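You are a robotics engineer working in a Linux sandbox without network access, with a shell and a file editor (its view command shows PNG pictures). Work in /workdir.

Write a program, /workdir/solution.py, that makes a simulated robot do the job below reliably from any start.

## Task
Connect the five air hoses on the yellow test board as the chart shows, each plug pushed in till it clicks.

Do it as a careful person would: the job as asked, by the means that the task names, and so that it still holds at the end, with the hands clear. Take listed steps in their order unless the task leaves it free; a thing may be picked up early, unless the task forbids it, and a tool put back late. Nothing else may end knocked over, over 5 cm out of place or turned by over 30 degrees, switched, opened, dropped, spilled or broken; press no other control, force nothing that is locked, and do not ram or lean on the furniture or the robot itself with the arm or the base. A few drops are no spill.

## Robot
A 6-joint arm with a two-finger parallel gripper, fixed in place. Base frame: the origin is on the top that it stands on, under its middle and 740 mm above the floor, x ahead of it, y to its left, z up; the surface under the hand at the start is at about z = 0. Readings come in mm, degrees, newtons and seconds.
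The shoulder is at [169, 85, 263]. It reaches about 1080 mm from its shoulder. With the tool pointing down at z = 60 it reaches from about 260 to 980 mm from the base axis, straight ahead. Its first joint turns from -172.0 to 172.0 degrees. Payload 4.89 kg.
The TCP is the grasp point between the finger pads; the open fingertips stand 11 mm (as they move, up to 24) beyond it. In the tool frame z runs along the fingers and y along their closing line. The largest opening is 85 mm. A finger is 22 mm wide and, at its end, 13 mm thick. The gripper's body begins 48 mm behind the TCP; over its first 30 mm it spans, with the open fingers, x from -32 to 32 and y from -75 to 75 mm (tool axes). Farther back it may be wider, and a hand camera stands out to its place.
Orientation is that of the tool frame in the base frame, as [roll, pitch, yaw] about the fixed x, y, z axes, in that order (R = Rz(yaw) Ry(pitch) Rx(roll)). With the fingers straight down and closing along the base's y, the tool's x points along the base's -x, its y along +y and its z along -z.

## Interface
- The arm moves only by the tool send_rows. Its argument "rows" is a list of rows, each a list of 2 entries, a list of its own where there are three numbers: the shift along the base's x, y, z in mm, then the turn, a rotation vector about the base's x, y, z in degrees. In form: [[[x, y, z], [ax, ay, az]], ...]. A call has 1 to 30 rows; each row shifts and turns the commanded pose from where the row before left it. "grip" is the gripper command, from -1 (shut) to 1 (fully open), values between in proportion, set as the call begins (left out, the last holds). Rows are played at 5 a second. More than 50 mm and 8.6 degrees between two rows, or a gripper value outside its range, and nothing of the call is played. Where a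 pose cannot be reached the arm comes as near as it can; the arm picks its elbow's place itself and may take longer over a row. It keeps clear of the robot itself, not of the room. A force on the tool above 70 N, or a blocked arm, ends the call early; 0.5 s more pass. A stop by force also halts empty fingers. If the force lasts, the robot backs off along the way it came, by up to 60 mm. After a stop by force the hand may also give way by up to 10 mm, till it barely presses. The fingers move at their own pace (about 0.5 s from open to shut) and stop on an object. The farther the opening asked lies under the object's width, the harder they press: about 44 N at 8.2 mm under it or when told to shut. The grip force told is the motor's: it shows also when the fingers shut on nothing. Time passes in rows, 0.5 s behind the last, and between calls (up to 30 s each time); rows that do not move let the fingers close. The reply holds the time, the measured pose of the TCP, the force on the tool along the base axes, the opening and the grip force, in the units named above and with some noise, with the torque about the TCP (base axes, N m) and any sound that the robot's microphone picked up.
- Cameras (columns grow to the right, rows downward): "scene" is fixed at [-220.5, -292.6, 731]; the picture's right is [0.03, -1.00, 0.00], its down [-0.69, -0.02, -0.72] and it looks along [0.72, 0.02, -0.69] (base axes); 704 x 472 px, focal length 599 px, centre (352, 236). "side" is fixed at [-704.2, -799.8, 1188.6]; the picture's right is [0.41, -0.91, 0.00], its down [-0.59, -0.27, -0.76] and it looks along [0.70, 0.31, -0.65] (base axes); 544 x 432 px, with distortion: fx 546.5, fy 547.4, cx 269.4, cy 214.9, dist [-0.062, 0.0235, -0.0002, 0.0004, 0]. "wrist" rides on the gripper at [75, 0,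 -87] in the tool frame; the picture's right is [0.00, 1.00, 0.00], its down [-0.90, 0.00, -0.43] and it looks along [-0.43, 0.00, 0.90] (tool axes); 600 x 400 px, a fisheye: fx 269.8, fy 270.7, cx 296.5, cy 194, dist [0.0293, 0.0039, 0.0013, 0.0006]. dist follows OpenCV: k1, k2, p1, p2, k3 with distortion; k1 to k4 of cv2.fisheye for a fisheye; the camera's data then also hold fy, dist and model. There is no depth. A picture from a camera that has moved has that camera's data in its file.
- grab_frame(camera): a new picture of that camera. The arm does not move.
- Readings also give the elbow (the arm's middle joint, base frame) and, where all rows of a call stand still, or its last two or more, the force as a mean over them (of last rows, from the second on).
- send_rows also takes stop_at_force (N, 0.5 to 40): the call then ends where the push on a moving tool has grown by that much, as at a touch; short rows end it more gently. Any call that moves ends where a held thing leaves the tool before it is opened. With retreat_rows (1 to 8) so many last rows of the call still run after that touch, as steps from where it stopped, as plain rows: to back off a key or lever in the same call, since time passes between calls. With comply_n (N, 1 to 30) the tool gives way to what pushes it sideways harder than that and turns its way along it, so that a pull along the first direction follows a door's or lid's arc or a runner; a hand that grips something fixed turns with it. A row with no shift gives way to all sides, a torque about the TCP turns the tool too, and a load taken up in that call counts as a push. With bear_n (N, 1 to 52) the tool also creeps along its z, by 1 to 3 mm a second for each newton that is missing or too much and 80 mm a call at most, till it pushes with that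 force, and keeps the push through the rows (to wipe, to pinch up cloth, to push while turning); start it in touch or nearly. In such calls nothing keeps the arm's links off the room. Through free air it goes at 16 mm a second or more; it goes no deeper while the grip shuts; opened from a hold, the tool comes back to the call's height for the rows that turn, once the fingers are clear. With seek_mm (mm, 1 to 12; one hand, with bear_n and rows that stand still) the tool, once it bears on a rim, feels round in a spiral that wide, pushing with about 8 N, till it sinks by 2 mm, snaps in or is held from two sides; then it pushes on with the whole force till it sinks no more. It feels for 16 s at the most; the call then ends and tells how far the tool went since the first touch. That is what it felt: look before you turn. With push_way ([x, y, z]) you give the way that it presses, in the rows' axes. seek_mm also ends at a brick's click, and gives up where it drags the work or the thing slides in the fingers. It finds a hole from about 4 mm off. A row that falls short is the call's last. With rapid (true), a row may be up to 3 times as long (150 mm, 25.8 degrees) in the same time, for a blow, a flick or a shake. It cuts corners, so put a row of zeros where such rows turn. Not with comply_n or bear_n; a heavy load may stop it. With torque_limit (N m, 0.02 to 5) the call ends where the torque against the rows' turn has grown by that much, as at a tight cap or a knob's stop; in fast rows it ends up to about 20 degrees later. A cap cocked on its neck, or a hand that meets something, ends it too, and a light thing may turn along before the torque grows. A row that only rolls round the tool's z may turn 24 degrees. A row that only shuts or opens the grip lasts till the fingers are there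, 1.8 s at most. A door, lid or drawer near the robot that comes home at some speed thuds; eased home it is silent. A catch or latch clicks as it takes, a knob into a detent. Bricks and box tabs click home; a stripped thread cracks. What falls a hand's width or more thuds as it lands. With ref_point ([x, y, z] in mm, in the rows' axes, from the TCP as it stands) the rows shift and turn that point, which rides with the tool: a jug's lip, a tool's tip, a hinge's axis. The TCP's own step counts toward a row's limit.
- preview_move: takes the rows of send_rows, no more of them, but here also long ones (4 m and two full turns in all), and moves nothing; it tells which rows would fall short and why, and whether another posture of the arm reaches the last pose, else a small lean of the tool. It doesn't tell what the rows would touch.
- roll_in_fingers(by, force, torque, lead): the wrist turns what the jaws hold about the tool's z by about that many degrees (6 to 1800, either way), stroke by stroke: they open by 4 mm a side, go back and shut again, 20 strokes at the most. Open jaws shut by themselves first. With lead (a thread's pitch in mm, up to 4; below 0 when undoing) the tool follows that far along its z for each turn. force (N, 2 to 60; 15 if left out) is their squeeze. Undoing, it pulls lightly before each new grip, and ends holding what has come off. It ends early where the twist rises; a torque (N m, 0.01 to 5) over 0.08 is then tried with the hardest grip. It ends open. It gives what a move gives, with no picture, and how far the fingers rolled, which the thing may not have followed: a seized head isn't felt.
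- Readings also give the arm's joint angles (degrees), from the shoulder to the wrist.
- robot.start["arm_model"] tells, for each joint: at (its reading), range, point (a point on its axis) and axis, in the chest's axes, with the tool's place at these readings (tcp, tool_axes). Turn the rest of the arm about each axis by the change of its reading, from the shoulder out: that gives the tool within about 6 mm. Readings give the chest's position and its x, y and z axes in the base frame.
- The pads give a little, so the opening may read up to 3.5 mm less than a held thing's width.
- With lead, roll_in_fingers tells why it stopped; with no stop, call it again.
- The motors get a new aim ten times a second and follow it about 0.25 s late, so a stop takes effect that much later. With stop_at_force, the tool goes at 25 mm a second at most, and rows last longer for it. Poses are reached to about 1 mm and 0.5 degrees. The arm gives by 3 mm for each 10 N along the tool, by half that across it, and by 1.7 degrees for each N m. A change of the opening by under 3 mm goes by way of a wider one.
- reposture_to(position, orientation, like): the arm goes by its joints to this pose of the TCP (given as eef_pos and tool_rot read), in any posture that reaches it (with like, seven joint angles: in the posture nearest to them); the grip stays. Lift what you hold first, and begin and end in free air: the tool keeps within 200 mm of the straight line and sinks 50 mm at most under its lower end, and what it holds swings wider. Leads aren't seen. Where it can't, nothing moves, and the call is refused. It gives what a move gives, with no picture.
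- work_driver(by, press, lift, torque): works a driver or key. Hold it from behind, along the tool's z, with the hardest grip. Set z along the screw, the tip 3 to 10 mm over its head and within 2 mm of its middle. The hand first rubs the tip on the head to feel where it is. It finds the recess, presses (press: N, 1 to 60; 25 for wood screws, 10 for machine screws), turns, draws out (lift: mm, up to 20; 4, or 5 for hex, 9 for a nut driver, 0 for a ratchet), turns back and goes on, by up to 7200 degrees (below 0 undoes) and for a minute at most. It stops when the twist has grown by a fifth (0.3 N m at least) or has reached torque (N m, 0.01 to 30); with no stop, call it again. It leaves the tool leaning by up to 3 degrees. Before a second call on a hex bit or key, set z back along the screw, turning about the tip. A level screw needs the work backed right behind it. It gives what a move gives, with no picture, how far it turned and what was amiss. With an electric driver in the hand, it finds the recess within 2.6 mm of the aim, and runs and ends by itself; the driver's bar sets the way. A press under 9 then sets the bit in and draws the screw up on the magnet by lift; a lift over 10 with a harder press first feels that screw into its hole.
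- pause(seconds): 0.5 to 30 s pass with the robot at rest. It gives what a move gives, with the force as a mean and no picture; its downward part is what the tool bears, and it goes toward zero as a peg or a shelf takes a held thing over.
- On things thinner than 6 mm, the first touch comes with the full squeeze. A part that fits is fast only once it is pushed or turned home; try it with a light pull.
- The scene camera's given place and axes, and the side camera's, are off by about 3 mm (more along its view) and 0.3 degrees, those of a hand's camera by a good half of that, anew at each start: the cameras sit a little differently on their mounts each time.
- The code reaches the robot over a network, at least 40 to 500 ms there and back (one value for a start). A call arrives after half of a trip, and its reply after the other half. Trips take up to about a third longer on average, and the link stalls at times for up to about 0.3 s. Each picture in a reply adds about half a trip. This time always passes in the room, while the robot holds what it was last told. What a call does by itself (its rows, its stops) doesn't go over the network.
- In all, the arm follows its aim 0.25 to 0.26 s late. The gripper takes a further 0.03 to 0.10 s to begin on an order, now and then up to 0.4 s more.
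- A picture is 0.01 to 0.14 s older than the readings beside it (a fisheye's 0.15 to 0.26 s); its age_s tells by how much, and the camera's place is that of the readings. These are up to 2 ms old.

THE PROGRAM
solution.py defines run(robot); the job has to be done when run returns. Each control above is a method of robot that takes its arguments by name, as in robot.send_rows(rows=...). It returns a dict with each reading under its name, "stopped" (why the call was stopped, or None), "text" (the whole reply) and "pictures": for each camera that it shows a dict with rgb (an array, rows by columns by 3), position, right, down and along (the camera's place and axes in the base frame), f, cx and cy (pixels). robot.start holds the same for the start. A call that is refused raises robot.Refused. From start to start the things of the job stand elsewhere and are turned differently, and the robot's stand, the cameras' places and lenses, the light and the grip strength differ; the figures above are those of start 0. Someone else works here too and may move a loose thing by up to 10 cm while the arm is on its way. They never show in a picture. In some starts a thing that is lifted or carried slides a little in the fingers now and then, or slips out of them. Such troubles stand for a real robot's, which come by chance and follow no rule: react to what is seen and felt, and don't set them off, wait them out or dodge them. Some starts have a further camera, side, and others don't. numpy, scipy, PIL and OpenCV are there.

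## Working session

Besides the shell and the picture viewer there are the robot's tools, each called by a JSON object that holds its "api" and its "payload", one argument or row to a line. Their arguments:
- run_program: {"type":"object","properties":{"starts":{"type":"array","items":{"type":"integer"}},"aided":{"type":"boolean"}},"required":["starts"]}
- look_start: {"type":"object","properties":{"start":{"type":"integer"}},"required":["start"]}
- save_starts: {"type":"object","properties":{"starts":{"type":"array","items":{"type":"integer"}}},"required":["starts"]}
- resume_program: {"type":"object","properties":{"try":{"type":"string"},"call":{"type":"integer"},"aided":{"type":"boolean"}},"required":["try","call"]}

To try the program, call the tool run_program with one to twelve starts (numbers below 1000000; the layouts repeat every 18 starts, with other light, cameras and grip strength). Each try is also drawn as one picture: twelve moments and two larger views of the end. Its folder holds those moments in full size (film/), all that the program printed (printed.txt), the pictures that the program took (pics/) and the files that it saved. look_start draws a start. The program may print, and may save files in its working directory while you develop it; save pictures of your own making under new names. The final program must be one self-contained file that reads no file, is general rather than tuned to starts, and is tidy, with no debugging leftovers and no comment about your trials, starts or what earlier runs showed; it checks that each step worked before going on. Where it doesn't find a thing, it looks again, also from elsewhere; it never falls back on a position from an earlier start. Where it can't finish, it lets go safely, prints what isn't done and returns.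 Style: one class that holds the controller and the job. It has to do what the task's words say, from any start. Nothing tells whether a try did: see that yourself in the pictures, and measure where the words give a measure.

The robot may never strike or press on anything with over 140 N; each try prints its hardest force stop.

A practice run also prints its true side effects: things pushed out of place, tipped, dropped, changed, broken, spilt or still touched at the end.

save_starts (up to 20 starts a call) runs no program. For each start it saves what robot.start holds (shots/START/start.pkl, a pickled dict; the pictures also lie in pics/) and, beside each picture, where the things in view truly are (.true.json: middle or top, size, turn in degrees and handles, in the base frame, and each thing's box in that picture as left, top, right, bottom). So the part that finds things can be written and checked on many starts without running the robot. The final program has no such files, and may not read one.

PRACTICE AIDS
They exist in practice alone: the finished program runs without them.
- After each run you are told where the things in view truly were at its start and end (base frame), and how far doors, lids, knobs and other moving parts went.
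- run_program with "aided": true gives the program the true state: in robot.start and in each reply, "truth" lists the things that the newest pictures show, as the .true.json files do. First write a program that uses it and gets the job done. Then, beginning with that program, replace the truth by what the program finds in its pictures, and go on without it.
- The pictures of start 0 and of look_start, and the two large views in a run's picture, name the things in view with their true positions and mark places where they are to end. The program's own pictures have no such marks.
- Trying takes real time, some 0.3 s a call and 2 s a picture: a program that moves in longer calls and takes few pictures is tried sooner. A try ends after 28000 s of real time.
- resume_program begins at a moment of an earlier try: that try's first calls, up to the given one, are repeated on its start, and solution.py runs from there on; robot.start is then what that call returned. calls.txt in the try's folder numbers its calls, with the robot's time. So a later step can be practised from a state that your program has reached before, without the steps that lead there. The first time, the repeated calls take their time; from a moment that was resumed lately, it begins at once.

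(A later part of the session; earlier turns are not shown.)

View /tmp/m0.png

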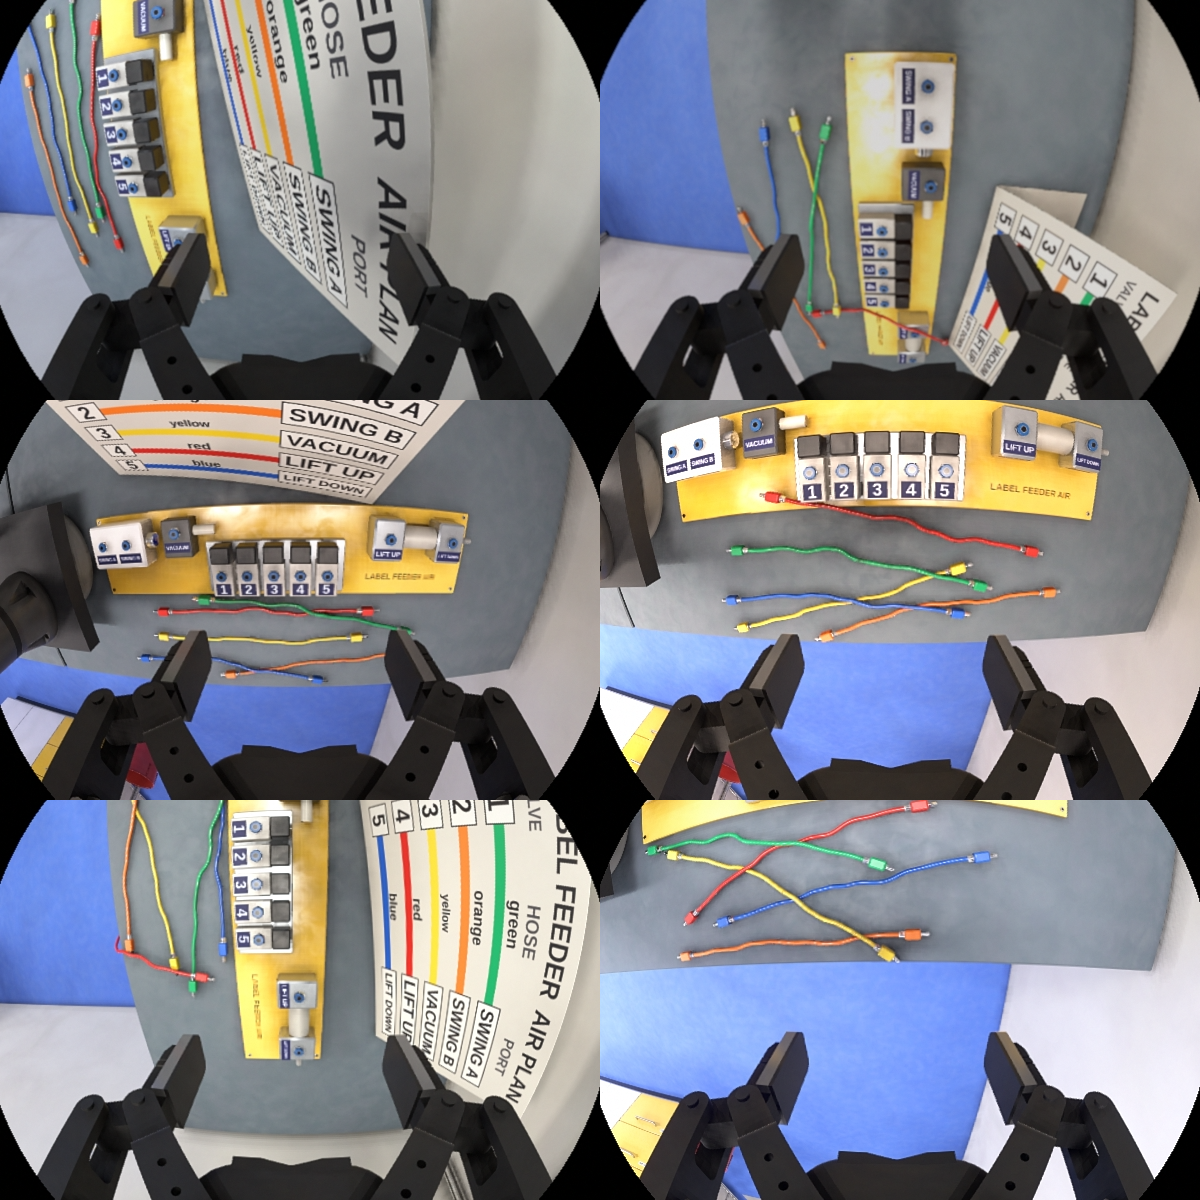

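```bash
mkdir -p /workdir/dev && cd /workdir/dev && cat > cam.py <<'EOF'
import numpy as np, cv2, json, pickle
def load(png):
    d=json.load(open(png[:-4]+'.json')); d['rgb']=cv2.imread(png)[:,:,::-1].copy(); return d
class Cam:
    def __init__(s,d):
        s.rgb=d['rgb']; s.p=np.array(d['position'],float)
        R=np.array([d['right'],d['down'],d['along']],float); u,_,v=np.linalg.svd(R); s.R=u@v
        s.fx=d['f']; s.fy=d.get('fy',d['f']); s.cx=d['cx']; s.cy=d['cy']
        s.model=d.get('model'); s.k=np.array(d.get('dist',[0]*5),float)
    def proj(s,P):
        q=(np.asarray(P,float)-s.p)@s.R.T
        x,y,z=q[...,0],q[...,1],q[...,2]
        if s.model=='fisheye':
            r=np.hypot(x,y); t=np.arctan2(r,z); t2=t*t; k=s.k
            g=t*(1+t2*(k[0]+t2*(k[1]+t2*(k[2]+t2*k[3]))))/np.maximum(r,1e-9)
            a,b=x*g,y*g
        else:
            z=np.maximum(z,1e-6); a,b=x/z,y/z; r2=np.minimum(a*a+b*b,2); k=s.k
            g=1+r2*(k[0]+r2*(k[1]+r2*k[4]))
            a,b=a*g+2*k[2]*a*b+k[3]*(r2+2*a*a), b*g+k[2]*(r2+2*b*b)+2*k[3]*a*b
        return np.stack([s.fx*a+s.cx,s.fy*b+s.cy],-1)
    def ray(s,uv):
        uv=np.asarray(uv,float); a=(uv[...,0]-s.cx)/s.fx; b=(uv[...,1]-s.cy)/s.fy; k=s.k
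        if s.model=='fisheye':
            d=np.hypot(a,b); t=d.copy()
            for _ in range(8):
                t2=t*t; t=d/(1+t2*(k[0]+t2*(k[1]+t2*(k[2]+t2*k[3]))))
            g=np.sin(t)/np.maximum(d,1e-9); q=np.stack([a*g,b*g,np.cos(t)],-1)
        else:
            x,y=a,b
            for _ in range(8):
                r2=x*x+y*y; g=1+r2*(k[0]+r2*(k[1]+r2*k[4])); x,y=a/g,b/g
            q=np.stack([x,y,np.ones_like(x)],-1); q/=np.linalg.norm(q,axis=-1,keepdims=True)
        return q@s.R
    def onz(s,uv,z):
        r=s.ray(uv); return s.p+r*((z-s.p[2])/r[...,2])[...,None]
    def ortho(s,x0,x1,y0,y1,z,res=1.0):
        X,Y=np.meshgrid(np.arange(x0,x1,res),np.arange(y1,y0,-res))
        uv=s.proj(np.stack([X,Y,np.full_like(X,z)],-1)).astype(np.float32)
        return cv2.remap(s.rgb,uv[...,0],uv[...,1],cv2.INTER_CUBIC)
EOF
python3 -c "
from cam import *
a=Cam(load('../shots/8/pics/000_wrist.png')); 
print(a.onz(np.array([[811-600,471-400],[876-600,470-400],[945-600,470-400],[671-600,453-400],[1088-600,443-400]]),45))
a=Cam(load('../shots/9/pics/000_wrist.png')); 
print(a.onz(np.array([[256,28],[256,85],[257,138],[300,197],[299,250]]),45))
im=cv2.imread('../shots/17/pics/000_scene.png')[0:150,330:500]; im2=cv2.imread('../shots/6/pics/000_scene.png')[0:170,440:680]; im3=cv2.imread('../shots/4/pics/000_scene.png')[0:170,30:220]
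f=lambda i: cv2.resize((255*(i/255.)**0.55).astype(np.uint8),(int(i.shape[1]*480/i.shape[0]),480),interpolation=cv2.INTER_CUBIC)
cv2.imwrite('/tmp/a.png',np.hstack([f(im),f(im2),f(im3)]))
"

```

```text
[[ 25.22580668 399.20254981  45.        ]
 [ 28.15982224 478.03287264  45.        ]
 [ 26.98802978 559.31004565  45.        ]
 [-33.66890343 180.10273898  45.        ]
 [-33.95788223 757.72522286  45.        ]]
[[ 400.31125122 -129.70150908   45.        ]
 [ 480.89637108 -131.31368197   45.        ]
 [ 558.20043307 -132.7627323    45.        ]
 [ 654.37391939  -69.03257711   45.        ]
 [ 759.39762901  -70.12905152   45.        ]]
```

View /tmp/a.png

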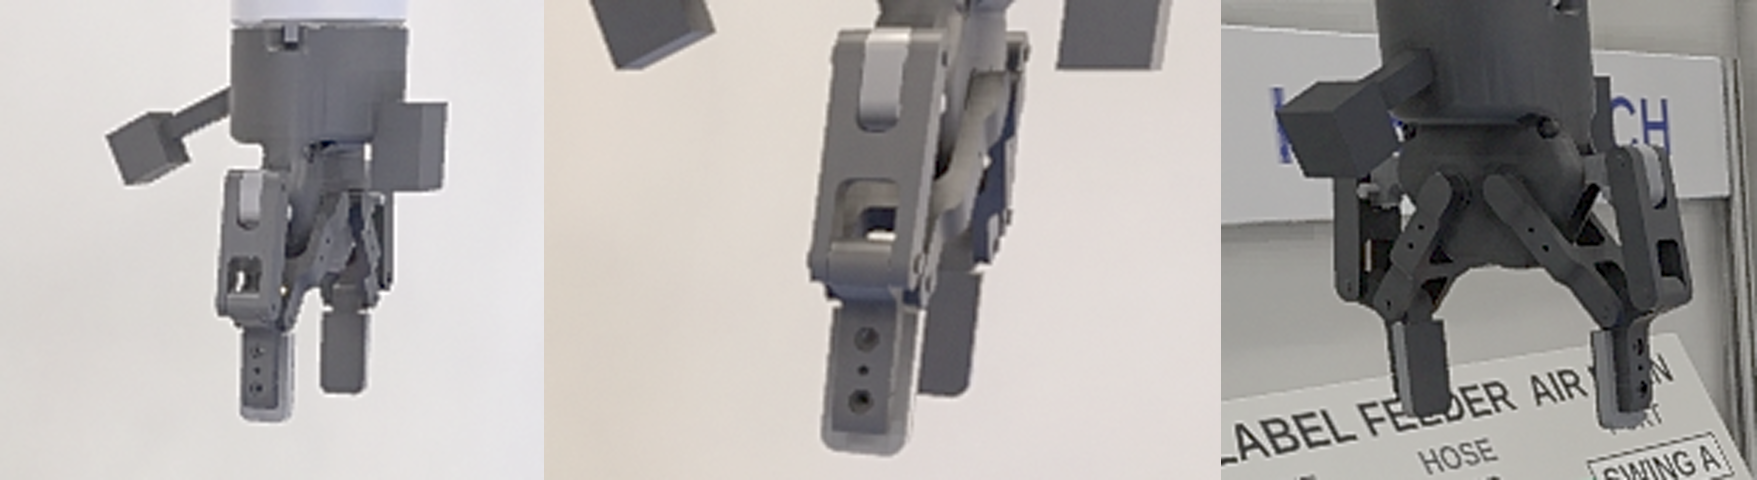

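```bash
cd /workdir && cat > dev/base.py <<'EOF'
import numpy as np, time, pickle
from scipy.spatial.transform import Rotation as Rot
def Rm(r): return Rot.from_euler('xyz',r['tool_rot'],degrees=True).as_matrix()
def tool(az,tilt):
    """tool z leans toward azimuth az by tilt; camera (tool x) on the az side (up) for tilt>0"""
    a=np.radians(az); t=np.radians(tilt); h=np.array([np.cos(a),np.sin(a),0]); up=np.array([0,0,1.])
    z=h*np.sin(t)-up*np.cos(t); x=h*np.cos(t)+up*np.sin(t)
    return np.stack([x,np.cross(z,x),z],1)
class B:
    def __init__(s,robot):
        s.r=robot; s.last=robot.start; s.p=np.array(s.last['eef_pos']); s.R=Rm(s.last)
    def go(s,p,R=None,step=40,rot=8,hold=0,**kw):
        p=np.array(p,float); R=s.R if R is None else R
        d=p-s.p; w=Rot.from_matrix(R@s.R.T).as_rotvec(degrees=True)
        n=int(max(1,np.ceil(np.linalg.norm(d)/step),np.ceil(np.linalg.norm(w)/rot)))
        rows=[[(d/n).tolist(),(w/n).tolist()]]*n+[[[0,0,0],[0,0,0]]]*hold
        while rows:
            t=time.time(); s.last=s.r.send_rows(rows=rows[:30],**kw); rows=rows[30:]
        s.p=p; s.R=R
        l=s.last
        print('go',np.round(p,1),'->',l['eef_pos'],l['tool_rot'],'F',l['force'],'T',l['torque'],'op',l['opening'],l['grasp_force'],'stop',l['stopped'],'t',l['time_s'],list(l.get('pictures',{})),'real %.1f'%(time.time()-t), l.get('sound'))
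        if l['stopped']: s.p=np.array(l['eef_pos']); s.R=Rm(l)
        return l
    def pic(s,c='wrist'):
        t=time.time(); r=s.r.grab_frame(camera=c); print('pic',c,r.get('time_s'),'real %.1f'%(time.time()-t)); return r
EOF
cat dev/base.py > solution.py; cat >> solution.py <<'EOF'
def run(robot):
    b=B(robot)
    l=b.go([493,-130,300],hold=2); print(l['text']); print(l.keys())
    r=b.pic(); print(r['text'], r.keys())
    for x in [280,380,480,600,720]:
        b.go([x,-150,110],tool(-90,0) if x>300 else tool(-90,0),hold=2); b.pic()
        b.go([x,-120,110],tool(-90,-30),hold=2); b.pic()
    b.pic('scene'); b.pic('side')
    b.go([500,-280,150],tool(-90,0),hold=2); b.pic()
    b.go([640,-270,50],tool(-90,0),hold=2); b.pic()
    b.go([640,-270,50],tool(-90,0),hold=5,grip=-1); b.pic()
    print(robot.preview_move(rows=[[[900,0,0],[0,0,0]]]))
EOF
```

```text
(no output)
```

{"api": "run_program", "payload": {
  "starts": [1],
  "aided": true
}}

```text
start 1: the program ran to its end; ended at 34 s after 31 calls; force stops 0; side effects: none; picture: runs/003_start1/film.png
truly, at the start (base frame, mm): green air hose middle [436.0, -244.0, 4.0]; green hose plug middle [245.0, -237.0, 7.0], turned -179.0 degrees; green hose plug middle [627.0, -252.0, 7.0], turned 175.0 degrees; orange air hose middle [557.0, -361.0, 4.0]; orange hose plug middle [366.0, -364.0, 7.0], turned 175.0 degrees; orange hose plug middle [748.0, -355.0, 7.0], turned -178.0 degrees; yellow air hose middle [471.0, -287.0, 4.0]; yellow hose plug middle [280.0, -289.0, 7.0], turned 174.0 degrees; yellow hose plug middle [662.0, -285.0, 7.0], turned 176.0 degrees; red air hose middle [505.0, -222.0, 4.0]; red hose plug middle [317.0, -187.0, 7.0], turned 170.0 degrees; red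 hose plug middle [695.0, -232.0, 7.0], turned 176.0 degrees; blue air hose middle [424.0, -328.0, 4.0]; blue hose plug middle [237.0, -360.0, 7.0], turned -149.0 degrees; blue hose plug middle [615.0, -324.0, 7.0], turned 152.0 degrees; air plan chart middle [431.0, 107.0, 133.0], turned 10.0 degrees
truly, at the end (base frame, mm): green air hose middle [436.0, -244.0, 4.0]; green hose plug middle [245.0, -237.0, 7.0], turned -179.0 degrees; green hose plug middle [627.0, -252.0, 7.0], turned 175.0 degrees; orange air hose middle [557.0, -361.0, 4.0]; orange hose plug middle [366.0, -364.0, 7.0], turned 175.0 degrees; orange hose plug middle [748.0, -355.0, 7.0], turned -178.0 degrees; yellow air hose middle [471.0, -287.0, 4.0]; yellow hose plug middle [280.0, -289.0, 7.0], turned 174.0 degrees; yellow hose plug middle [662.0, -285.0, 7.0], turned 176.0 degrees; red air hose middle [505.0, -222.0, 4.0]; red hose plug middle [317.0, -187.0, 7.0], turned 170.0 degrees; red hose plug middle [695.0, -232.0, 7.0], turned 176.0 degrees; blue air hose middle [424.0, -328.0, 4.0]; blue hose plug middle [237.0, -360.0, 7.0], turned -149.0 degrees; blue hose plug middle [615.0, -324.0, 7.0], turned 152.0 degrees; air plan chart middle [459.0, 103.0, 133.0], turned 10.0 degrees
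eaches the last pose from here)', 'truth': [{'name': 'green air hose', 'centre': [436.0, -244.0, 4.0], 'corners': [[608.0, -251.0, 7.0], [608.0, -251.0, 7.0], [264.0, -238.0, 7.0], [264.0, -238.0, 7.0]], 'top_z': 7.0}, {'name': 'green hose plug', 'centre': [245.0, -237.0, 7.0], 'size': [14.0, 14.0, 42.0], 'yaw': -179.0, 'tilt': 90, 'foot_top_z': [0.0, 14.0]}, {'name': 'green hose plug', 'centre': [627.0, -252.0, 7.0], 'size': [14.0, 14.0, 42.0], 'yaw': 175.0, 'tilt': 90, 'foot_top_z': [0.0, 14.0]}, {'name': 'orange air hose', 'centre': [557.0, -361.0, 4.0], 'corners': [[385.0, -364.0, 7.0], [729.0, -356.0, 7.0], [729.0, -356.0, 7.0], [385.0, -364.0, 7.0]], 'top_z': 7.0}, {'name': 'orange hose plug', 'centre': [366.0, -364.0, 7.0], 'size': [14.0, 14.0, 42.0], 'yaw': 175.0, 'tilt': 90, 'foot_top_z': [0.0, 14.0]}, {'name': 'orange hose plug', 'centre': [748.0, -355.0, 7.0], 'size': [14.0, 14.0, 42.0], 'yaw': -178.0, 'tilt': 90, 'foot_top_z': [0.0, 14.0]}, {'name': 'yellow air hose', 'centre': [471.0, -287.0, 4.0], 'corners': [[299.0, -289.0, 7.0], [643.0, -285.0, 7.0], [643.0, -285.0, 7.0], [299.0, -289.0, 7.0]], 'top_z': 7.0}, {'name': 'yellow hose plug', 'centre': [280.0, -289.0, 7.0], 'size': [14.0, 14.0, 42.0], 'yaw': 174.0, 'tilt': 90, 'foot_top_z': [0.0, 14.0]}, {'name': 'yellow hose plug', 'centre': [662.0, -285.0, 7.0], 'size': [14.0, 14.0, 42.0], 'yaw': 176.0, 'tilt': 90, 'foot_top_z': [0.0, 14.0]}, {'name': 'red air hose', 'centre': [505.0, -222.0, 4.0], 'corners': [[676.0, -232.0, 7.0], [676.0, -232.0, 7.0], [336.0, -192.0, 7.0], [336.0, -192.0, 7.0]], 'top_z': 7.0}, {'name': 'red hose plug', 'centre': [317.0, -187.0, 7.0], 'size': [14.0, 14.0, 42.0], 'yaw': 170.0, 'tilt': 90, 'foot_top_z': [0.0, 14.0]}, {'name': 'red hose plug', 'centre': [695.0, -232.0, 7.0], 'size':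 [14.0, 14.0, 42.0], 'yaw': 176.0, 'tilt': 90, 'foot_top_z': [0.0, 14.0]}, {'name': 'blue air hose', 'centre': [424.0, -328.0, 4.0], 'corners': [[256.0, -355.0, 7.0], [596.0, -323.0, 7.0], [596.0, -323.0, 7.0], [256.0, -355.0, 7.0]], 'top_z': 7.0}, {'name': 'blue hose plug', 'centre': [237.0, -360.0, 7.0], 'size': [14.0, 14.0, 42.0], 'yaw': -149.0, 'tilt': 90, 'foot_top_z': [0.0, 14.0]}, {'name': 'blue hose plug', 'centre': [615.0, -324.0, 7.0], 'size': [14.0, 14.0, 42.0], 'yaw': 152.0, 'tilt': 90, 'foot_top_z': [0.0, 14.0]}, {'name': 'air plan chart', 'centre': [459.0, 103.0, 133.0], 'size': [420.0, 193.0, 265.0], 'yaw': 10.0, 'tilt': 0, 'foot_top_z': [0.0, 265.0]}], 'pictures': {}}
```

```bash
cd /workdir/runs/003_start1 && ls . pics film | tr '\n' ' '; cut -c1-260 printed.txt | head -70; cat calls.txt | cut -c1-150 | head -5
```

```text
.: calls.txt film film.png pics printed.txt solution.py  film: 00_0s.png 01_6s.png 02_6s.png 03_12s.png 04_19s.png 05_19s.png 06_25s.png 07_25s.png 08_25s.png 09_31s.png 10_31s.png 11_34s.png  pics: 000_scene.json 000_scene.png 000_side.json 000_side.png 000_wrist.json 000_wrist.png 002_wrist.json 002_wrist.png 005_wrist.json 005_wrist.png 007_wrist.json 007_wrist.png 009_wrist.json 009_wrist.png 012_wrist.json 012_wrist.png 014_wrist.json 014_wrist.png 016_wrist.json 016_wrist.png 019_wrist.json 019_wrist.png 021_wrist.json 021_wrist.png 023_wrist.json 023_wrist.png 026_wrist.json 026_wrist.png 027_scene.json 027_scene.png 028_side.json 028_side.png 030_wrist.json 030_wrist.png 033_wrist.json 033_wrist.png 035_wrist.json 035_wrist.png go [ 493. -130.  300.] -> [493.5, -130.9, 299.9] [180.0, 0.0, 180.0] F [-0.8, 0.6, 0.0] T [0.0, 0.01, -0.02] op 85.3 0.1 stop None t 2.5 [] real 2.2 None
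time_s: 2.5
eef_pos: [493.5, -130.9, 299.9]
tool_rot: [180.0, 0.0, 180.0]
force: [-0.8, 0.6, 0.0]
mean force: [0.09, -0.55, 0.19]
torque: [0.0, 0.01, -0.02]
opening: 85.3
grasp_force: 0.1
joint angles: [-34.0, -4.2, 0.0, 115.9, 111.7, 90.0, -34.0]
elbow: [37.7, 19.4, 687.4]
joints allow a turn about the tool's z of: [210.0, -140.0]
chest position: [0.1, -0.1, 263.1]
chest axes: [[1.0, 0.0, 0.0], [0.0, 1.0, 0.0], [0.0, 0.0, 1.0]]
dict_keys(['stopped', 'text', 'time_s', 'eef_pos', 'tool_rot', 'force', 'mean force', 'torque', 'opening', 'grasp_force', 'joint angles', 'elbow', "joints allow a turn about the tool's z of", 'chest position', 'chest axes', 'truth', 'pictures'])
pic wrist None real 2.1
taken dict_keys(['stopped', 'text', 'taken', 'truth', 'pictures'])
go [ 280. -150.  110.] -> [283.0, -150.5, 114.3] [-179.8, 0.2, -91.2] F [0.1, -0.2, 0.9] T [-0.01, 0.0, 0.03] op 85.3 0.1 stop None t 5.8 [] real 3.3 None
pic wrist None real 2.4
go [ 280. -120.  110.] -> [283.0, -120.5, 114.5] [179.0, 29.9, -91.9] F [-0.4, 0.5, 0.2] T [-0.03, -0.03, -0.01] op 85.3 0.1 stop None t 7.9 [] real 1.8 None
pic wrist None real 2.1
go [ 380. -150.  110.] -> [383.6, -150.1, 113.8] [-179.8, 0.1, -91.2] F [0.2, 0.0, 0.8] T [0.0, 0.01, 0.01] op 85.3 0.1 stop None t 10.0 [] real 1.8 None
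pic wrist None real 1.9
go [ 380. -120.  110.] -> [382.7, -120.7, 113.9] [179.3, 30.0, -91.3] F [-0.2, -0.1, 0.0] T [0.0, 0.01, 0.0] op 85.3 0.1 stop None t 12.1 [] real 2.0 None
pic wrist None real 2.6
go [ 480. -150.  110.] -> [483.4, -150.4, 114.0] [179.9, -0.1, -91.4] F [-0.2, -0.7, 0.2] T [0.01, 0.02, 0.01] op 85.3 0.0 stop None t 14.3 [] real 1.7 None
pic wrist None real 1.9
go [ 480. -120.  110.] -> [482.6, -120.6, 113.1] [179.1, 29.7, -91.5] F [-0.8, 0.9, 0.3] T [0.0, 0.02, 0.01] op 85.3 0.0 stop None t 16.4 [] real 1.6 None
pic wrist None real 1.9
go [ 600. -150.  110.] -> [603.2, -149.6, 113.6] [-179.9, 0.2, -91.4] F [-0.3, -0.2, -0.8] T [0.01, 0.01, 0.0] op 85.3 0.0 stop None t 18.6 [] real 1.8 None
pic wrist None real 2.3
go [ 600. -120.  110.] -> [603.6, -120.5, 113.8] [179.0, 30.0, -91.6] F [0.2, 0.8, 0.1] T [-0.03, 0.02, -0.03] op 85.3 0.0 stop None t 20.7 [] real 1.5 None
pic wrist None real 1.9
go [ 720. -150.  110.] -> [722.9, -149.7, 115.2] [-179.8, 0.1, -91.3] F [0.1, 0.5, 0.7] T [0.02, -0.02, 0.01] op 85.3 0.0 stop None t 22.8 [] real 1.9 None
pic wrist None real 1.9
go [ 720. -120.  110.] -> [722.9, -120.1, 113.7] [179.1, 29.7, -91.9] F [1.1, 0.2, 0.5] T [0.03, -0.04, 0.0] op 85.3 0.0 stop None t 24.9 [] real 1.6 None
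pic wrist None real 2.3
pic scene None real 1.2
pic side None real 1.3
go [ 500. -280.  150.] -> [504.0, -280.6, 153.8] [-180.0, -0.1, -91.3] F [-0.1, 0.5, -0.9] T [0.01, -0.01, 0.01] op 85.3 0.1 stop None t 28.2 [] real 2.3 None
pic wrist None real 1.8
go [ 640. -270.   50.] -> [643.1, -270.3, 53.7] [-180.0, -0.1, -91.3] F [0.1, 0.5, 0.3] T [0.0, -0.03, -0.01] op 85.3 0.1 stop None t 30.5 [] real 1.8 None
pic wrist None real 2.4
go [ 640. -270.   50.] -> [643.0, -270.4, 53.6] [-180.0, -0.1, -91.3] F [-0.4, 0.3, 0.0] T [0.02, 0.01, 0.01] op 0.0 19.0 stop None t 33.2 [] real 1.9 None
pic wrist None real 1.9
{'stopped': None, 'text': 'would fall short: row 1 (row 1: joint 3 at its end (1 is at the shoulder); short by 597.0 mm and 0.0 degrees; no clear posture reaches the last pose from here)', 'would fall short': 'row 1 (row 1: joint 3 at its end (1 is at the shou
1 2.5 s send_rows
2 2.6 s grab_frame
3 5.8 s send_rows
4 5.9 s grab_frame
5 7.9 s send_rows
```

View /workdir/runs/003_start1/film.png

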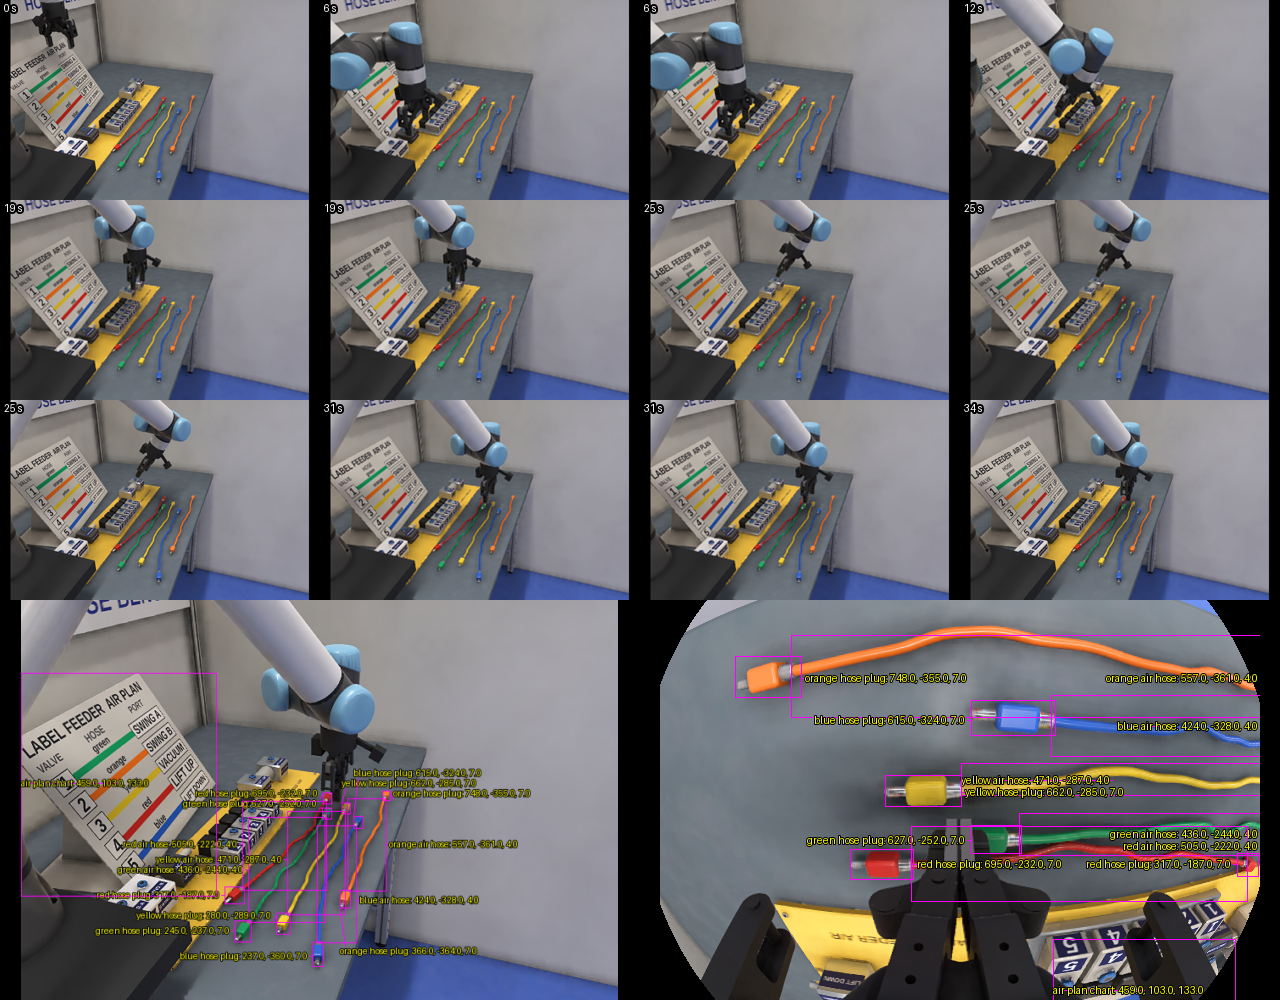

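```bash
cd /workdir/runs/003_start1/pics && python3 -c "
import cv2,numpy as np
ims=[cv2.imread(f'{i:03d}_wrist.png') for i in [5,7,14,16,23,26]]
cv2.imwrite(f'/tmp/m0.png',np.vstack([np.hstack(ims[0:2]),np.hstack(ims[2:4]),np.hstack(ims[4:6])]))
a=cv2.imread('033_wrist.png')[80:300,170:450]; b=cv2.imread('035_wrist.png')[80:300,170:450]
cv2.imwrite('/tmp/a.png',cv2.resize(np.hstack([a,b]),None,fx=2.5,fy=2.5,interpolation=cv2.INTER_CUBIC))
"; cat 033_wrist.json
```

```text
{"position": [640.7, -345.2, 141.1], "right": [-0.9997, 0.0236, -0.0009], "down": [0.0209, 0.9024, 0.4304], "along": [0.011, 0.4303, -0.9026], "f": 269.8, "cx": 296.5, "cy": 194.0, "fy": 270.7, "dist": [0.0293, 0.0039, 0.0013, 0.0006], "model": "fisheye", "age_s": 0.188}
```

View /tmp/m0.png

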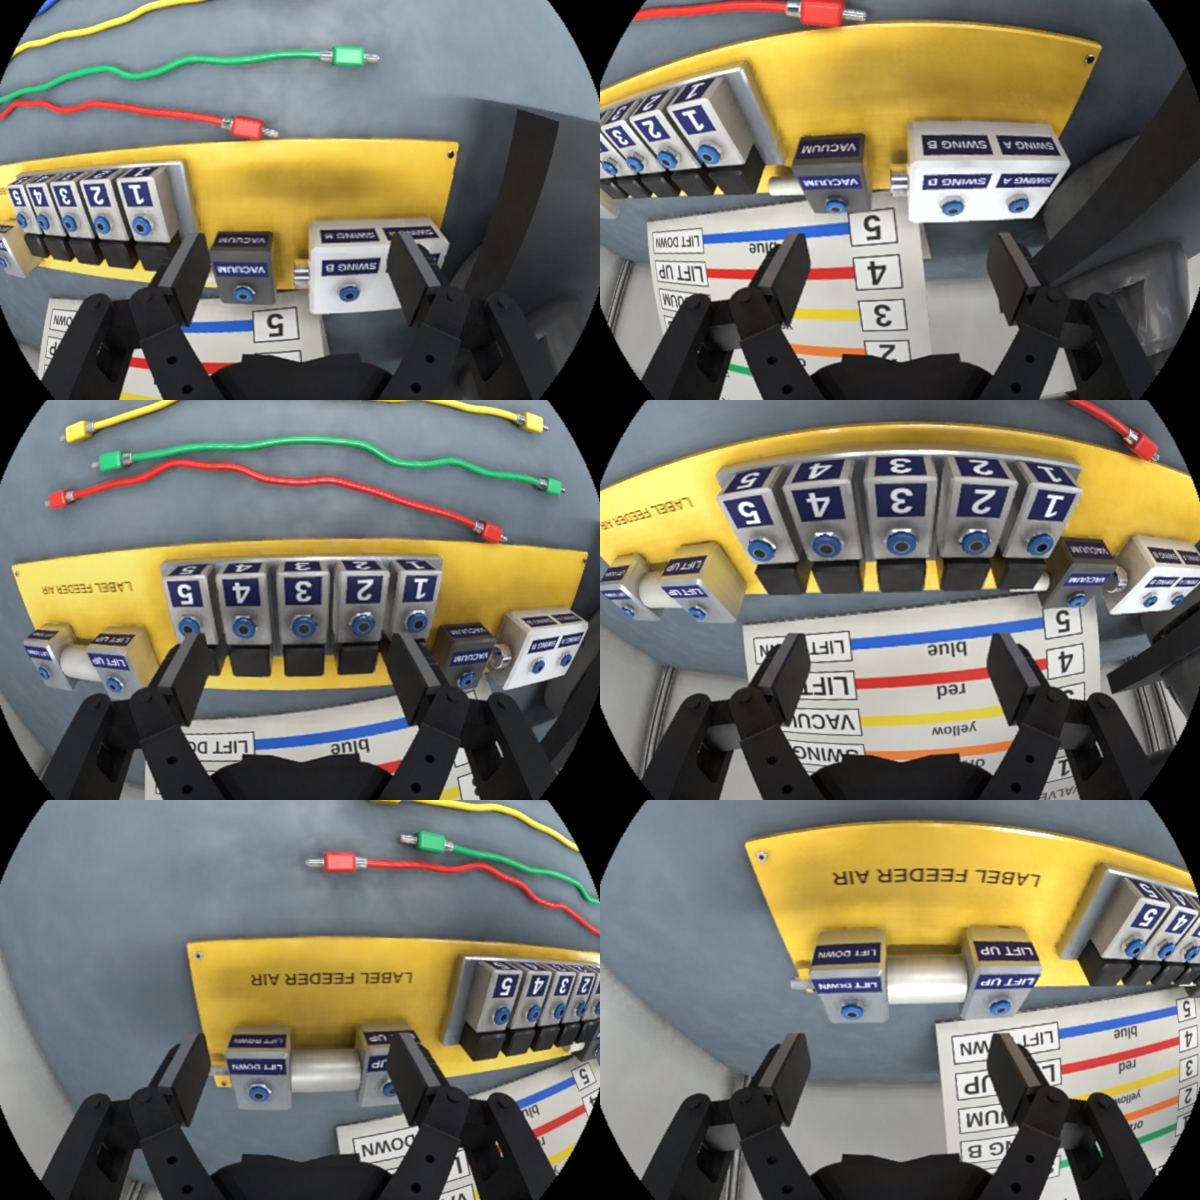

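View /tmp/a.png

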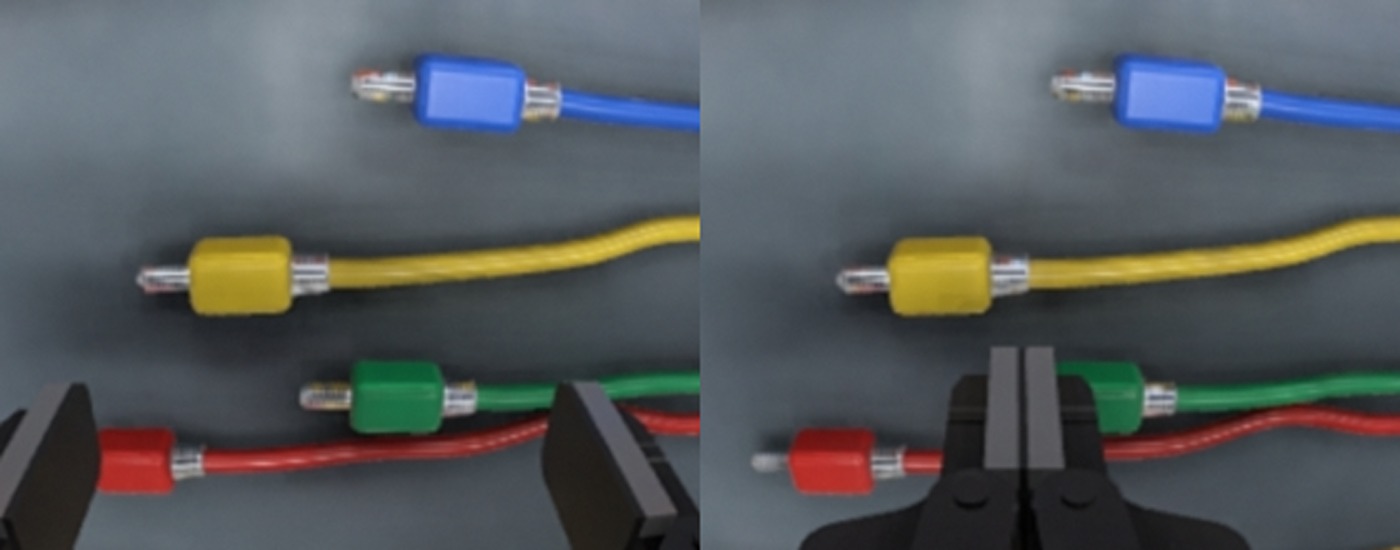

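```bash
cd /workdir/dev && cat > tri.py <<'EOF'
from cam import *
from scipy.optimize import least_squares
D='../runs/003_start1/pics/'
ids=[2,5,7,9,12,14,16,19,21,23,26]
C={i:Cam(load(D+f'{i:03d}_wrist.png')) for i in ids}
def tri(obs):
    A=np.zeros((3,3));b=np.zeros(3)
    for i,uv in obs:
        r=C[i].ray(np.array(uv,float)); M=np.eye(3)-np.outer(r,r); A+=M; b+=M@C[i].p
    return np.linalg.solve(A,b)
S={'v1':[(5,(141,226)),(7,(108,156)),(14,(418,224)),(16,(440,146))],
'v2':[(5,(102,225)),(14,(363,226)),(16,(375,145))],'v3':[(14,(303,227)),(16,(301,145)),(5,(70,223))],'v4':[(14,(243,227)),(16,(224,145)),(23,(532,213))],'v5':[(14,(189,226)),(16,(161,147)),(23,(501,215)),(26,(535,148))],
'sa':[(7,(418,206)),(14,(566,260))],'sb':[(7,(353,208)),(5,(350,293)),(14,(539,267))],'va':[(5,(244,294)),(7,(235,207)),(14,(467,280))],'lu':[(26,(402,208)),(14,(115,284))],'ld':[(26,(251,212)),(23,(259,293)),(14,(43,272))],
'c1':[(5,(458,141)),(7,(501,45)),(14,(587,152))],'c2':[(23,(187,143)),(26,(146,42)),(14,(13,164))]}
P={k:tri(v) for k,v in S.items()}
for k in P: print(k,P[k].round(1))
tiles=[]
for k in ['v3','sb','va','ld']:
    row=[]
    for i,uv in S[k][:2]:
        row.append(cv2.resize(C[i].rgb[uv[1]-22:uv[1]+23,uv[0]-22:uv[0]+23],None,fx=6,fy=6,interpolation=cv2.INTER_CUBIC))
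    tiles.append(np.vstack(row))
cv2.imwrite('/tmp/a.png',np.hstack(tiles)[:,:,::-1])
EOF
python3 tri.py
```

```text
v1 [ 398.9 -128.7   51.3]
v2 [ 438.9 -128.5   51. ]
v3 [ 479.  -128.8   50.5]
v4 [ 520.2 -128.4   49. ]
v5 [ 558.9 -129.2   49.4]
sa [194.2 -69.9  56.3]
sb [243.4 -70.   56.4]
va [328.9 -60.3  46.7]
lu [647.6 -70.3  56.6]
ld [754.  -71.   57.1]
c1 [ 148.2 -176.5    4.6]
c2 [ 808.8 -176.5    4.9]
```

View /tmp/a.png

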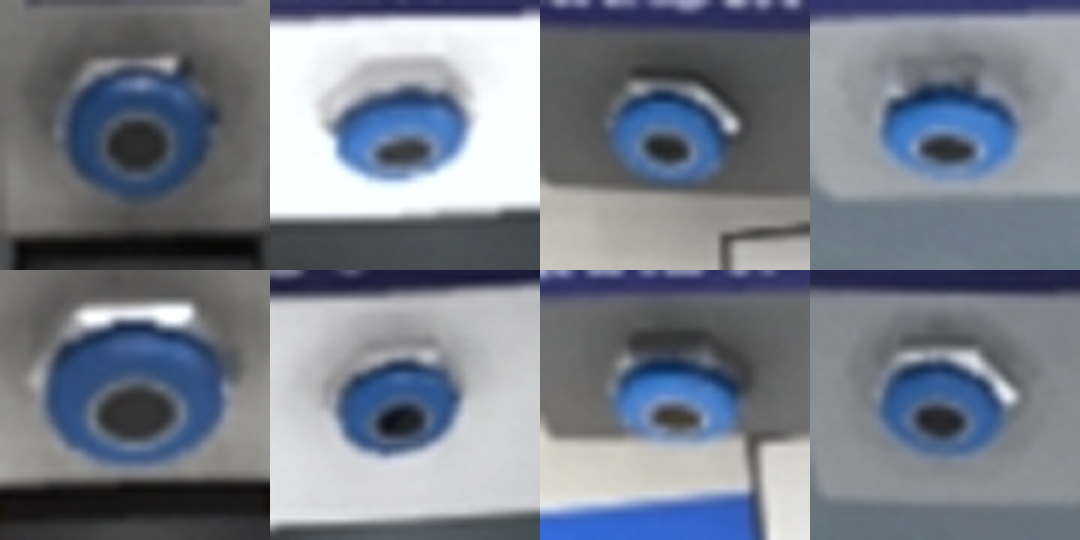

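```bash
cd /workdir/dev && cat > ba.py <<'EOF'
from cam import *
from scipy.optimize import least_squares
from scipy.spatial.transform import Rotation as Rot
from scipy.ndimage import map_coordinates
D='../runs/003_start1/pics/'
ids=[2,5,7,9,12,14,16,19,21,23,26]
C={i:Cam(load(D+f'{i:03d}_wrist.png')) for i in ids}
P0=np.array([[398.9,-128.7,51],[438.9,-128.5,51],[479,-128.8,51],[519,-128.4,51],[559,-129,51],[194.2,-70,56.3],[243.4,-70,56.4],[329,-60.3,46.7],[648,-70.3,56.6],[754,-71,57]])
def bore(c,P):
    g=np.arange(-12,12.01,0.25); X,Y=np.meshgrid(g,g)
    uv=c.proj(P+np.stack([X,Y,0*X],-1)).astype(np.float32)
    if uv.min()<2 or uv[...,0].max()>597 or uv[...,1].max()>397: return None
    im=cv2.remap(c.rgb,uv[...,0],uv[...,1],cv2.INTER_CUBIC).astype(np.float32)
    bl=(im[...,2]-im[...,0])/(im[...,2]+im[...,0]+20)
    t=np.arange(-6.5,6.51,0.25); r=np.hypot(*np.meshgrid(t,t))
    T=np.clip((r-3.0)/1.5,0,1).astype(np.float32); M=(r<6).astype(np.float32)
    k=(T-(T*M).sum()/M.sum())*M; k/=np.abs(k).sum()/2
    sc=cv2.filter2D(bl,-1,k); sc[np.hypot(X,Y)>5]=-1
    j=np.unravel_index(sc.argmax(),sc.shape)
    if sc[j]<0.12: return None
    a=sc[j[0]-1:j[0]+2,j[1]-1:j[1]+2]
    dx=(a[1,0]-a[1,2])/(2*(a[1,0]-2*a[1,1]+a[1,2])); dy=(a[0,1]-a[2,1])/(2*(a[0,1]-2*a[1,1]+a[2,1]))
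    return c.proj(P+[X[j]+dx*.25,Y[j]+dy*.25,0]),sc[j]
obs=[]
for i in ids:
    for k in range(10):
        r=bore(C[i],P0[k])
        if r is not None and np.linalg.norm(C[i].p-P0[k])<260: obs.append((i,k,r[0],r[1]))
print(len(obs))
import copy
def res(x):
    P=x[6:].reshape(-1,3); dR=Rot.from_rotvec(x[3:6],degrees=True).as_matrix(); out=[]
    for i,k,uv,_ in obs:
        c=copy.copy(C[i]); c.p=c.p+x[:3]@c.R; c.R=dR@c.R; out.append(c.proj(P[k])-uv)
    return np.r_[np.ravel(out)/0.3,x[:3]/2,x[3:6]/0.2]
s=least_squares(res,np.r_[np.zeros(6),P0.ravel()],loss='soft_l1')
print(s.x[:6].round(2)); P=s.x[6:].reshape(-1,3); print(P.round(2)); print((P-P[2]).round(2))
r=res(s.x)[:-6].reshape(-1,2)*.3; print(np.sqrt((r**2).mean()), np.abs(r).max())
cov=np.linalg.inv(s.jac.T@s.jac); print(np.sqrt(np.diag(cov))[:12].round(2))
print([round(float(o[3]),2) for o in obs])
# orthos
def fix(c):
    c=copy.copy(c); c.p=c.p+s.x[:3]@c.R; c.R=Rot.from_rotvec(s.x[3:6],degrees=True).as_matrix()@c.R; return c
o=[fix(C[2]).ortho(130,830,-200,0,z,0.5) for z in (5,44)]
for im in o:
    for x in range(-340,350,20): cv2.line(im,(int((479+x-130)*2),0),(int((479+x-130)*2),8 if x%100 else 16),(255,0,0))
    for y in range(-60,130,10): cv2.line(im,(0,int((128.7-y)*2)),(8 if y%50 else 16,int((128.7-y)*2)),(255,0,0))
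cv2.imwrite('/tmp/a.png',np.vstack(o)[:,:,::-1])
EOF
python3 ba.py
```

```text
49
[-0.01 -0.15 -0.16  0.01 -0.08 -0.02]
[[ 398.79 -129.04   52.38]
 [ 438.87 -129.01   52.32]
 [ 478.76 -129.     52.34]
 [ 518.77 -128.96   52.4 ]
 [ 558.83 -128.95   52.14]
 [ 197.27  -76.83   61.94]
 [ 243.73  -69.85   57.94]
 [ 328.89  -59.99   48.15]
 [ 648.99  -69.56   57.98]
 [ 753.97  -70.07   58.28]]
[[-7.9970e+01 -4.0000e-02  4.0000e-02]
 [-3.9890e+01 -1.0000e-02 -3.0000e-02]
 [ 0.0000e+00  0.0000e+00  0.0000e+00]
 [ 4.0010e+01  4.0000e-02  5.0000e-02]
 [ 8.0060e+01  5.0000e-02 -2.0000e-01]
 [-2.8149e+02  5.2170e+01  9.5900e+00]
 [-2.3503e+02  5.9150e+01  5.6000e+00]
 [-1.4987e+02  6.9010e+01 -4.1900e+00]
 [ 1.7023e+02  5.9440e+01  5.6400e+00]
 [ 2.7521e+02  5.8930e+01  5.9300e+00]]
0.21822068891096125 0.8092472054140957
[1.98 0.42 0.28 0.2  0.05 0.02 1.99 0.53 0.3  1.99 0.51 0.29]
[0.25, 0.2, 0.17, 0.22, 0.25, 0.19, 0.15, 0.18, 0.2, 0.24, 0.29, 0.3, 0.29, 0.25, 0.19, 0.16, 0.22, 0.28, 0.28, 0.29, 0.24, 0.17, 0.19, 0.23, 0.26, 0.29, 0.31, 0.25, 0.2, 0.26, 0.29, 0.26, 0.3, 0.22, 0.22, 0.27, 0.28, 0.25, 0.14, 0.22, 0.28, 0.28, 0.21, 0.19, 0.13, 0.23, 0.18, 0.19, 0.21]/workdir/dev/ba.py:39: RuntimeWarning: invalid value encountered in sqrt
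  cov=np.linalg.inv(s.jac.T@s.jac); print(np.sqrt(np.diag(cov))[:12].round(2))
```

View /tmp/a.png

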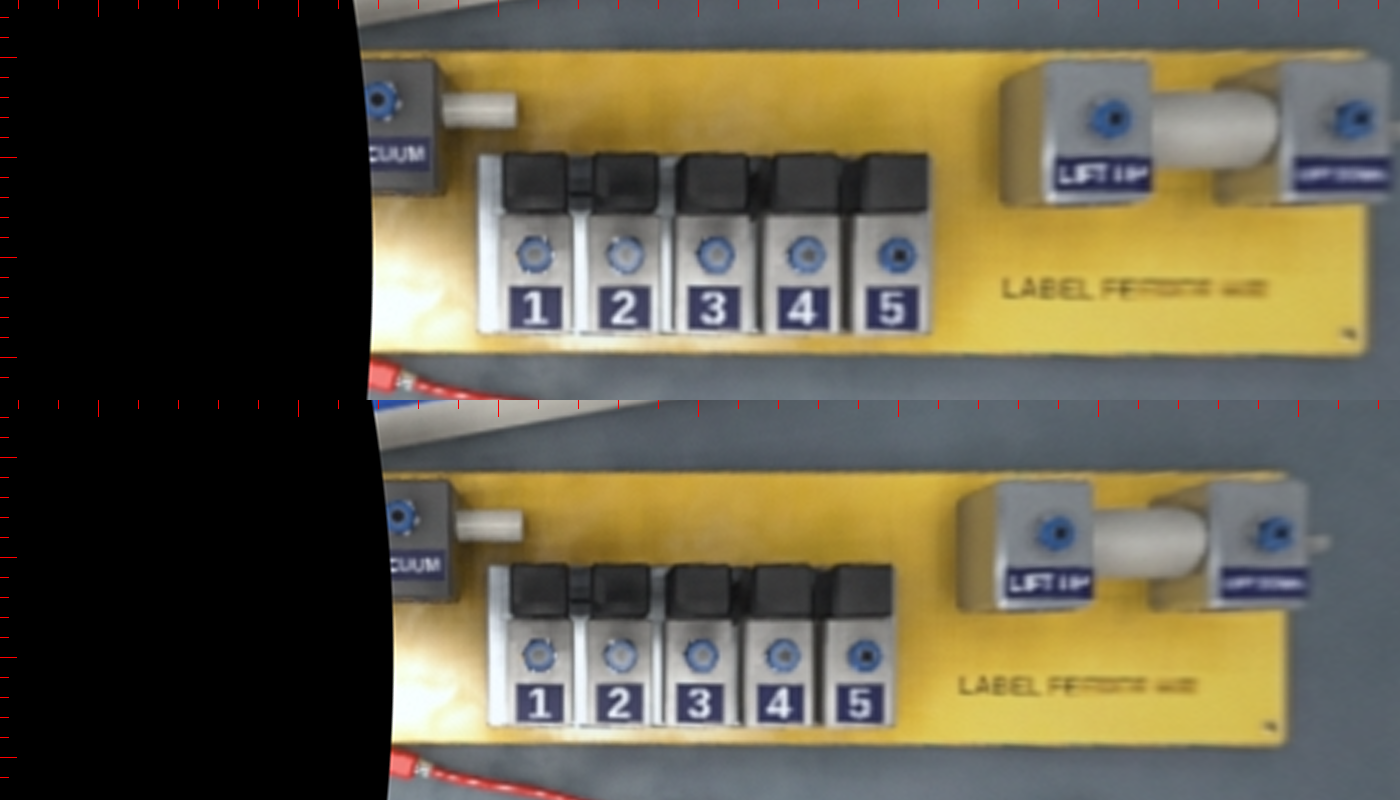

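```bash
cd /workdir && cat > dev/base.py <<'EOF'
import numpy as np, time, pickle
from scipy.spatial.transform import Rotation as Rot
def Rm(r): return Rot.from_euler('xyz',r['tool_rot'],degrees=True).as_matrix()
def tool(az,tilt):
    a=np.radians(az); t=np.radians(tilt); h=np.array([np.cos(a),np.sin(a),0]); up=np.array([0,0,1.])
    z=h*np.sin(t)-up*np.cos(t); x=h*np.cos(t)+up*np.sin(t)
    return np.stack([x,np.cross(z,x),z],1)
def grip(w): return w/42.5-1
class B:
    def __init__(s,robot):
        s.r=robot; s.last=robot.start
    @property
    def p(s): return np.array(s.last['eef_pos'])
    @property
    def R(s): return Rm(s.last)
    def send(s,rows,tag='',**kw):
        l=s.last=s.r.send_rows(rows=rows,**kw)
        extra={k:v for k,v in l.items() if k not in ('text','truth','pictures','time_s','eef_pos','tool_rot','force','mean force','torque','opening','grasp_force','joint angles','elbow',"joints allow a turn about the tool's z of",'chest position','chest axes') and v is not None}
        print(tag,'->',l['eef_pos'],l['tool_rot'],'F',l.get('mean force',l['force']),'T',l['torque'],'op',l['opening'],l['grasp_force'],'t',l['time_s'],extra)
        return l
    def go(s,p,R=None,step=40,rot=8,hold=0,**kw):
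        p=np.array(p,float); R=s.R if R is None else R
        d=p-s.p; w=Rot.from_matrix(R@s.R.T).as_rotvec(degrees=True)
        n=int(max(1,np.ceil(np.linalg.norm(d)/step),np.ceil(np.linalg.norm(w)/rot)))
        rows=[[(d/n).tolist(),(w/n).tolist()]]*n+[[[0,0,0],[0,0,0]]]*hold
        while rows:
            l=s.send(rows[:30],'go %s'%np.round(p,1),**kw); rows=rows[30:]
        return l
    def step(s,d,n=1,hold=0,**kw): return s.send([[list(map(float,d)),[0,0,0]]]*n+[[[0,0,0],[0,0,0]]]*hold,'step',**kw)
    def pic(s,c='wrist'):
        r=s.r.grab_frame(camera=c); return r
    def truth(s,col,c='scene'):
        r=s.pic(c)
        for t in r['truth']:
            if col in t['name']: print('   ',{k:v for k,v in t.items() if k not in('size','box')})
EOF
cat dev/base.py > solution.py; cat >> solution.py <<'EOF'
def run(robot):
    b=B(robot)
    th=40; a=np.array([-1.,0,0]); up=np.array([0,0,1.])
    C=np.array([280.,-289,7])-a*2.5
    R=tool(180,90-th)
    C1=C-a*1.5; C1[2]=1.5
    tcp=C1-R@np.array([-11,0,24.])
    b.go([450,-200,300],grip=grip(28))
    b.go(tcp+[20,0,60],R,hold=2); b.pic()
    b.go(tcp+[0,0,15],R,hold=2); b.pic()
    b.go(tcp,R,step=5,hold=2,stop_at_force=10); b.pic()
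    b.step([0,0,0],4,grip=-1); b.pic()
    Rg=b.R; loc=Rg.T@(C-b.p); print('loc',loc)
    b.go(b.p+[0,0,100],hold=2); b.pic(); b.truth('yellow')
    S=np.array([478.8,-129,52.2])
    b.go([380,-250,180],tool(225,0),step=25,hold=2); b.truth('yellow')
    R=tool(270,-th)
    def at(h): return S+up*(h+23.5)-R@loc
    b.go(at(60),R,step=25,hold=2); b.truth('yellow'); b.pic(); b.pic('side')
    b.go(at(5),R,step=15,hold=2); b.pic(); b.truth('yellow')
    b.go(at(3),R,step=15,hold=2)
    for i in range(22):
        l=b.step([0,0,-1],1,hold=2)
        if l['force'][2]>35: break
    b.pic(); b.truth('yellow')
    b.step([0,0,1],3,hold=2)
    b.step([0,0,0],4,grip=grip(24)); b.pic()
    b.go(b.p-b.R[:,2]*60,step=15,hold=2); b.pic(); b.truth('yellow')
    b.go([480,-250,300],tool(270,0),hold=5); b.pic(); b.truth('yellow'); b.pic('side')
EOF
```

```text
(no output)
```

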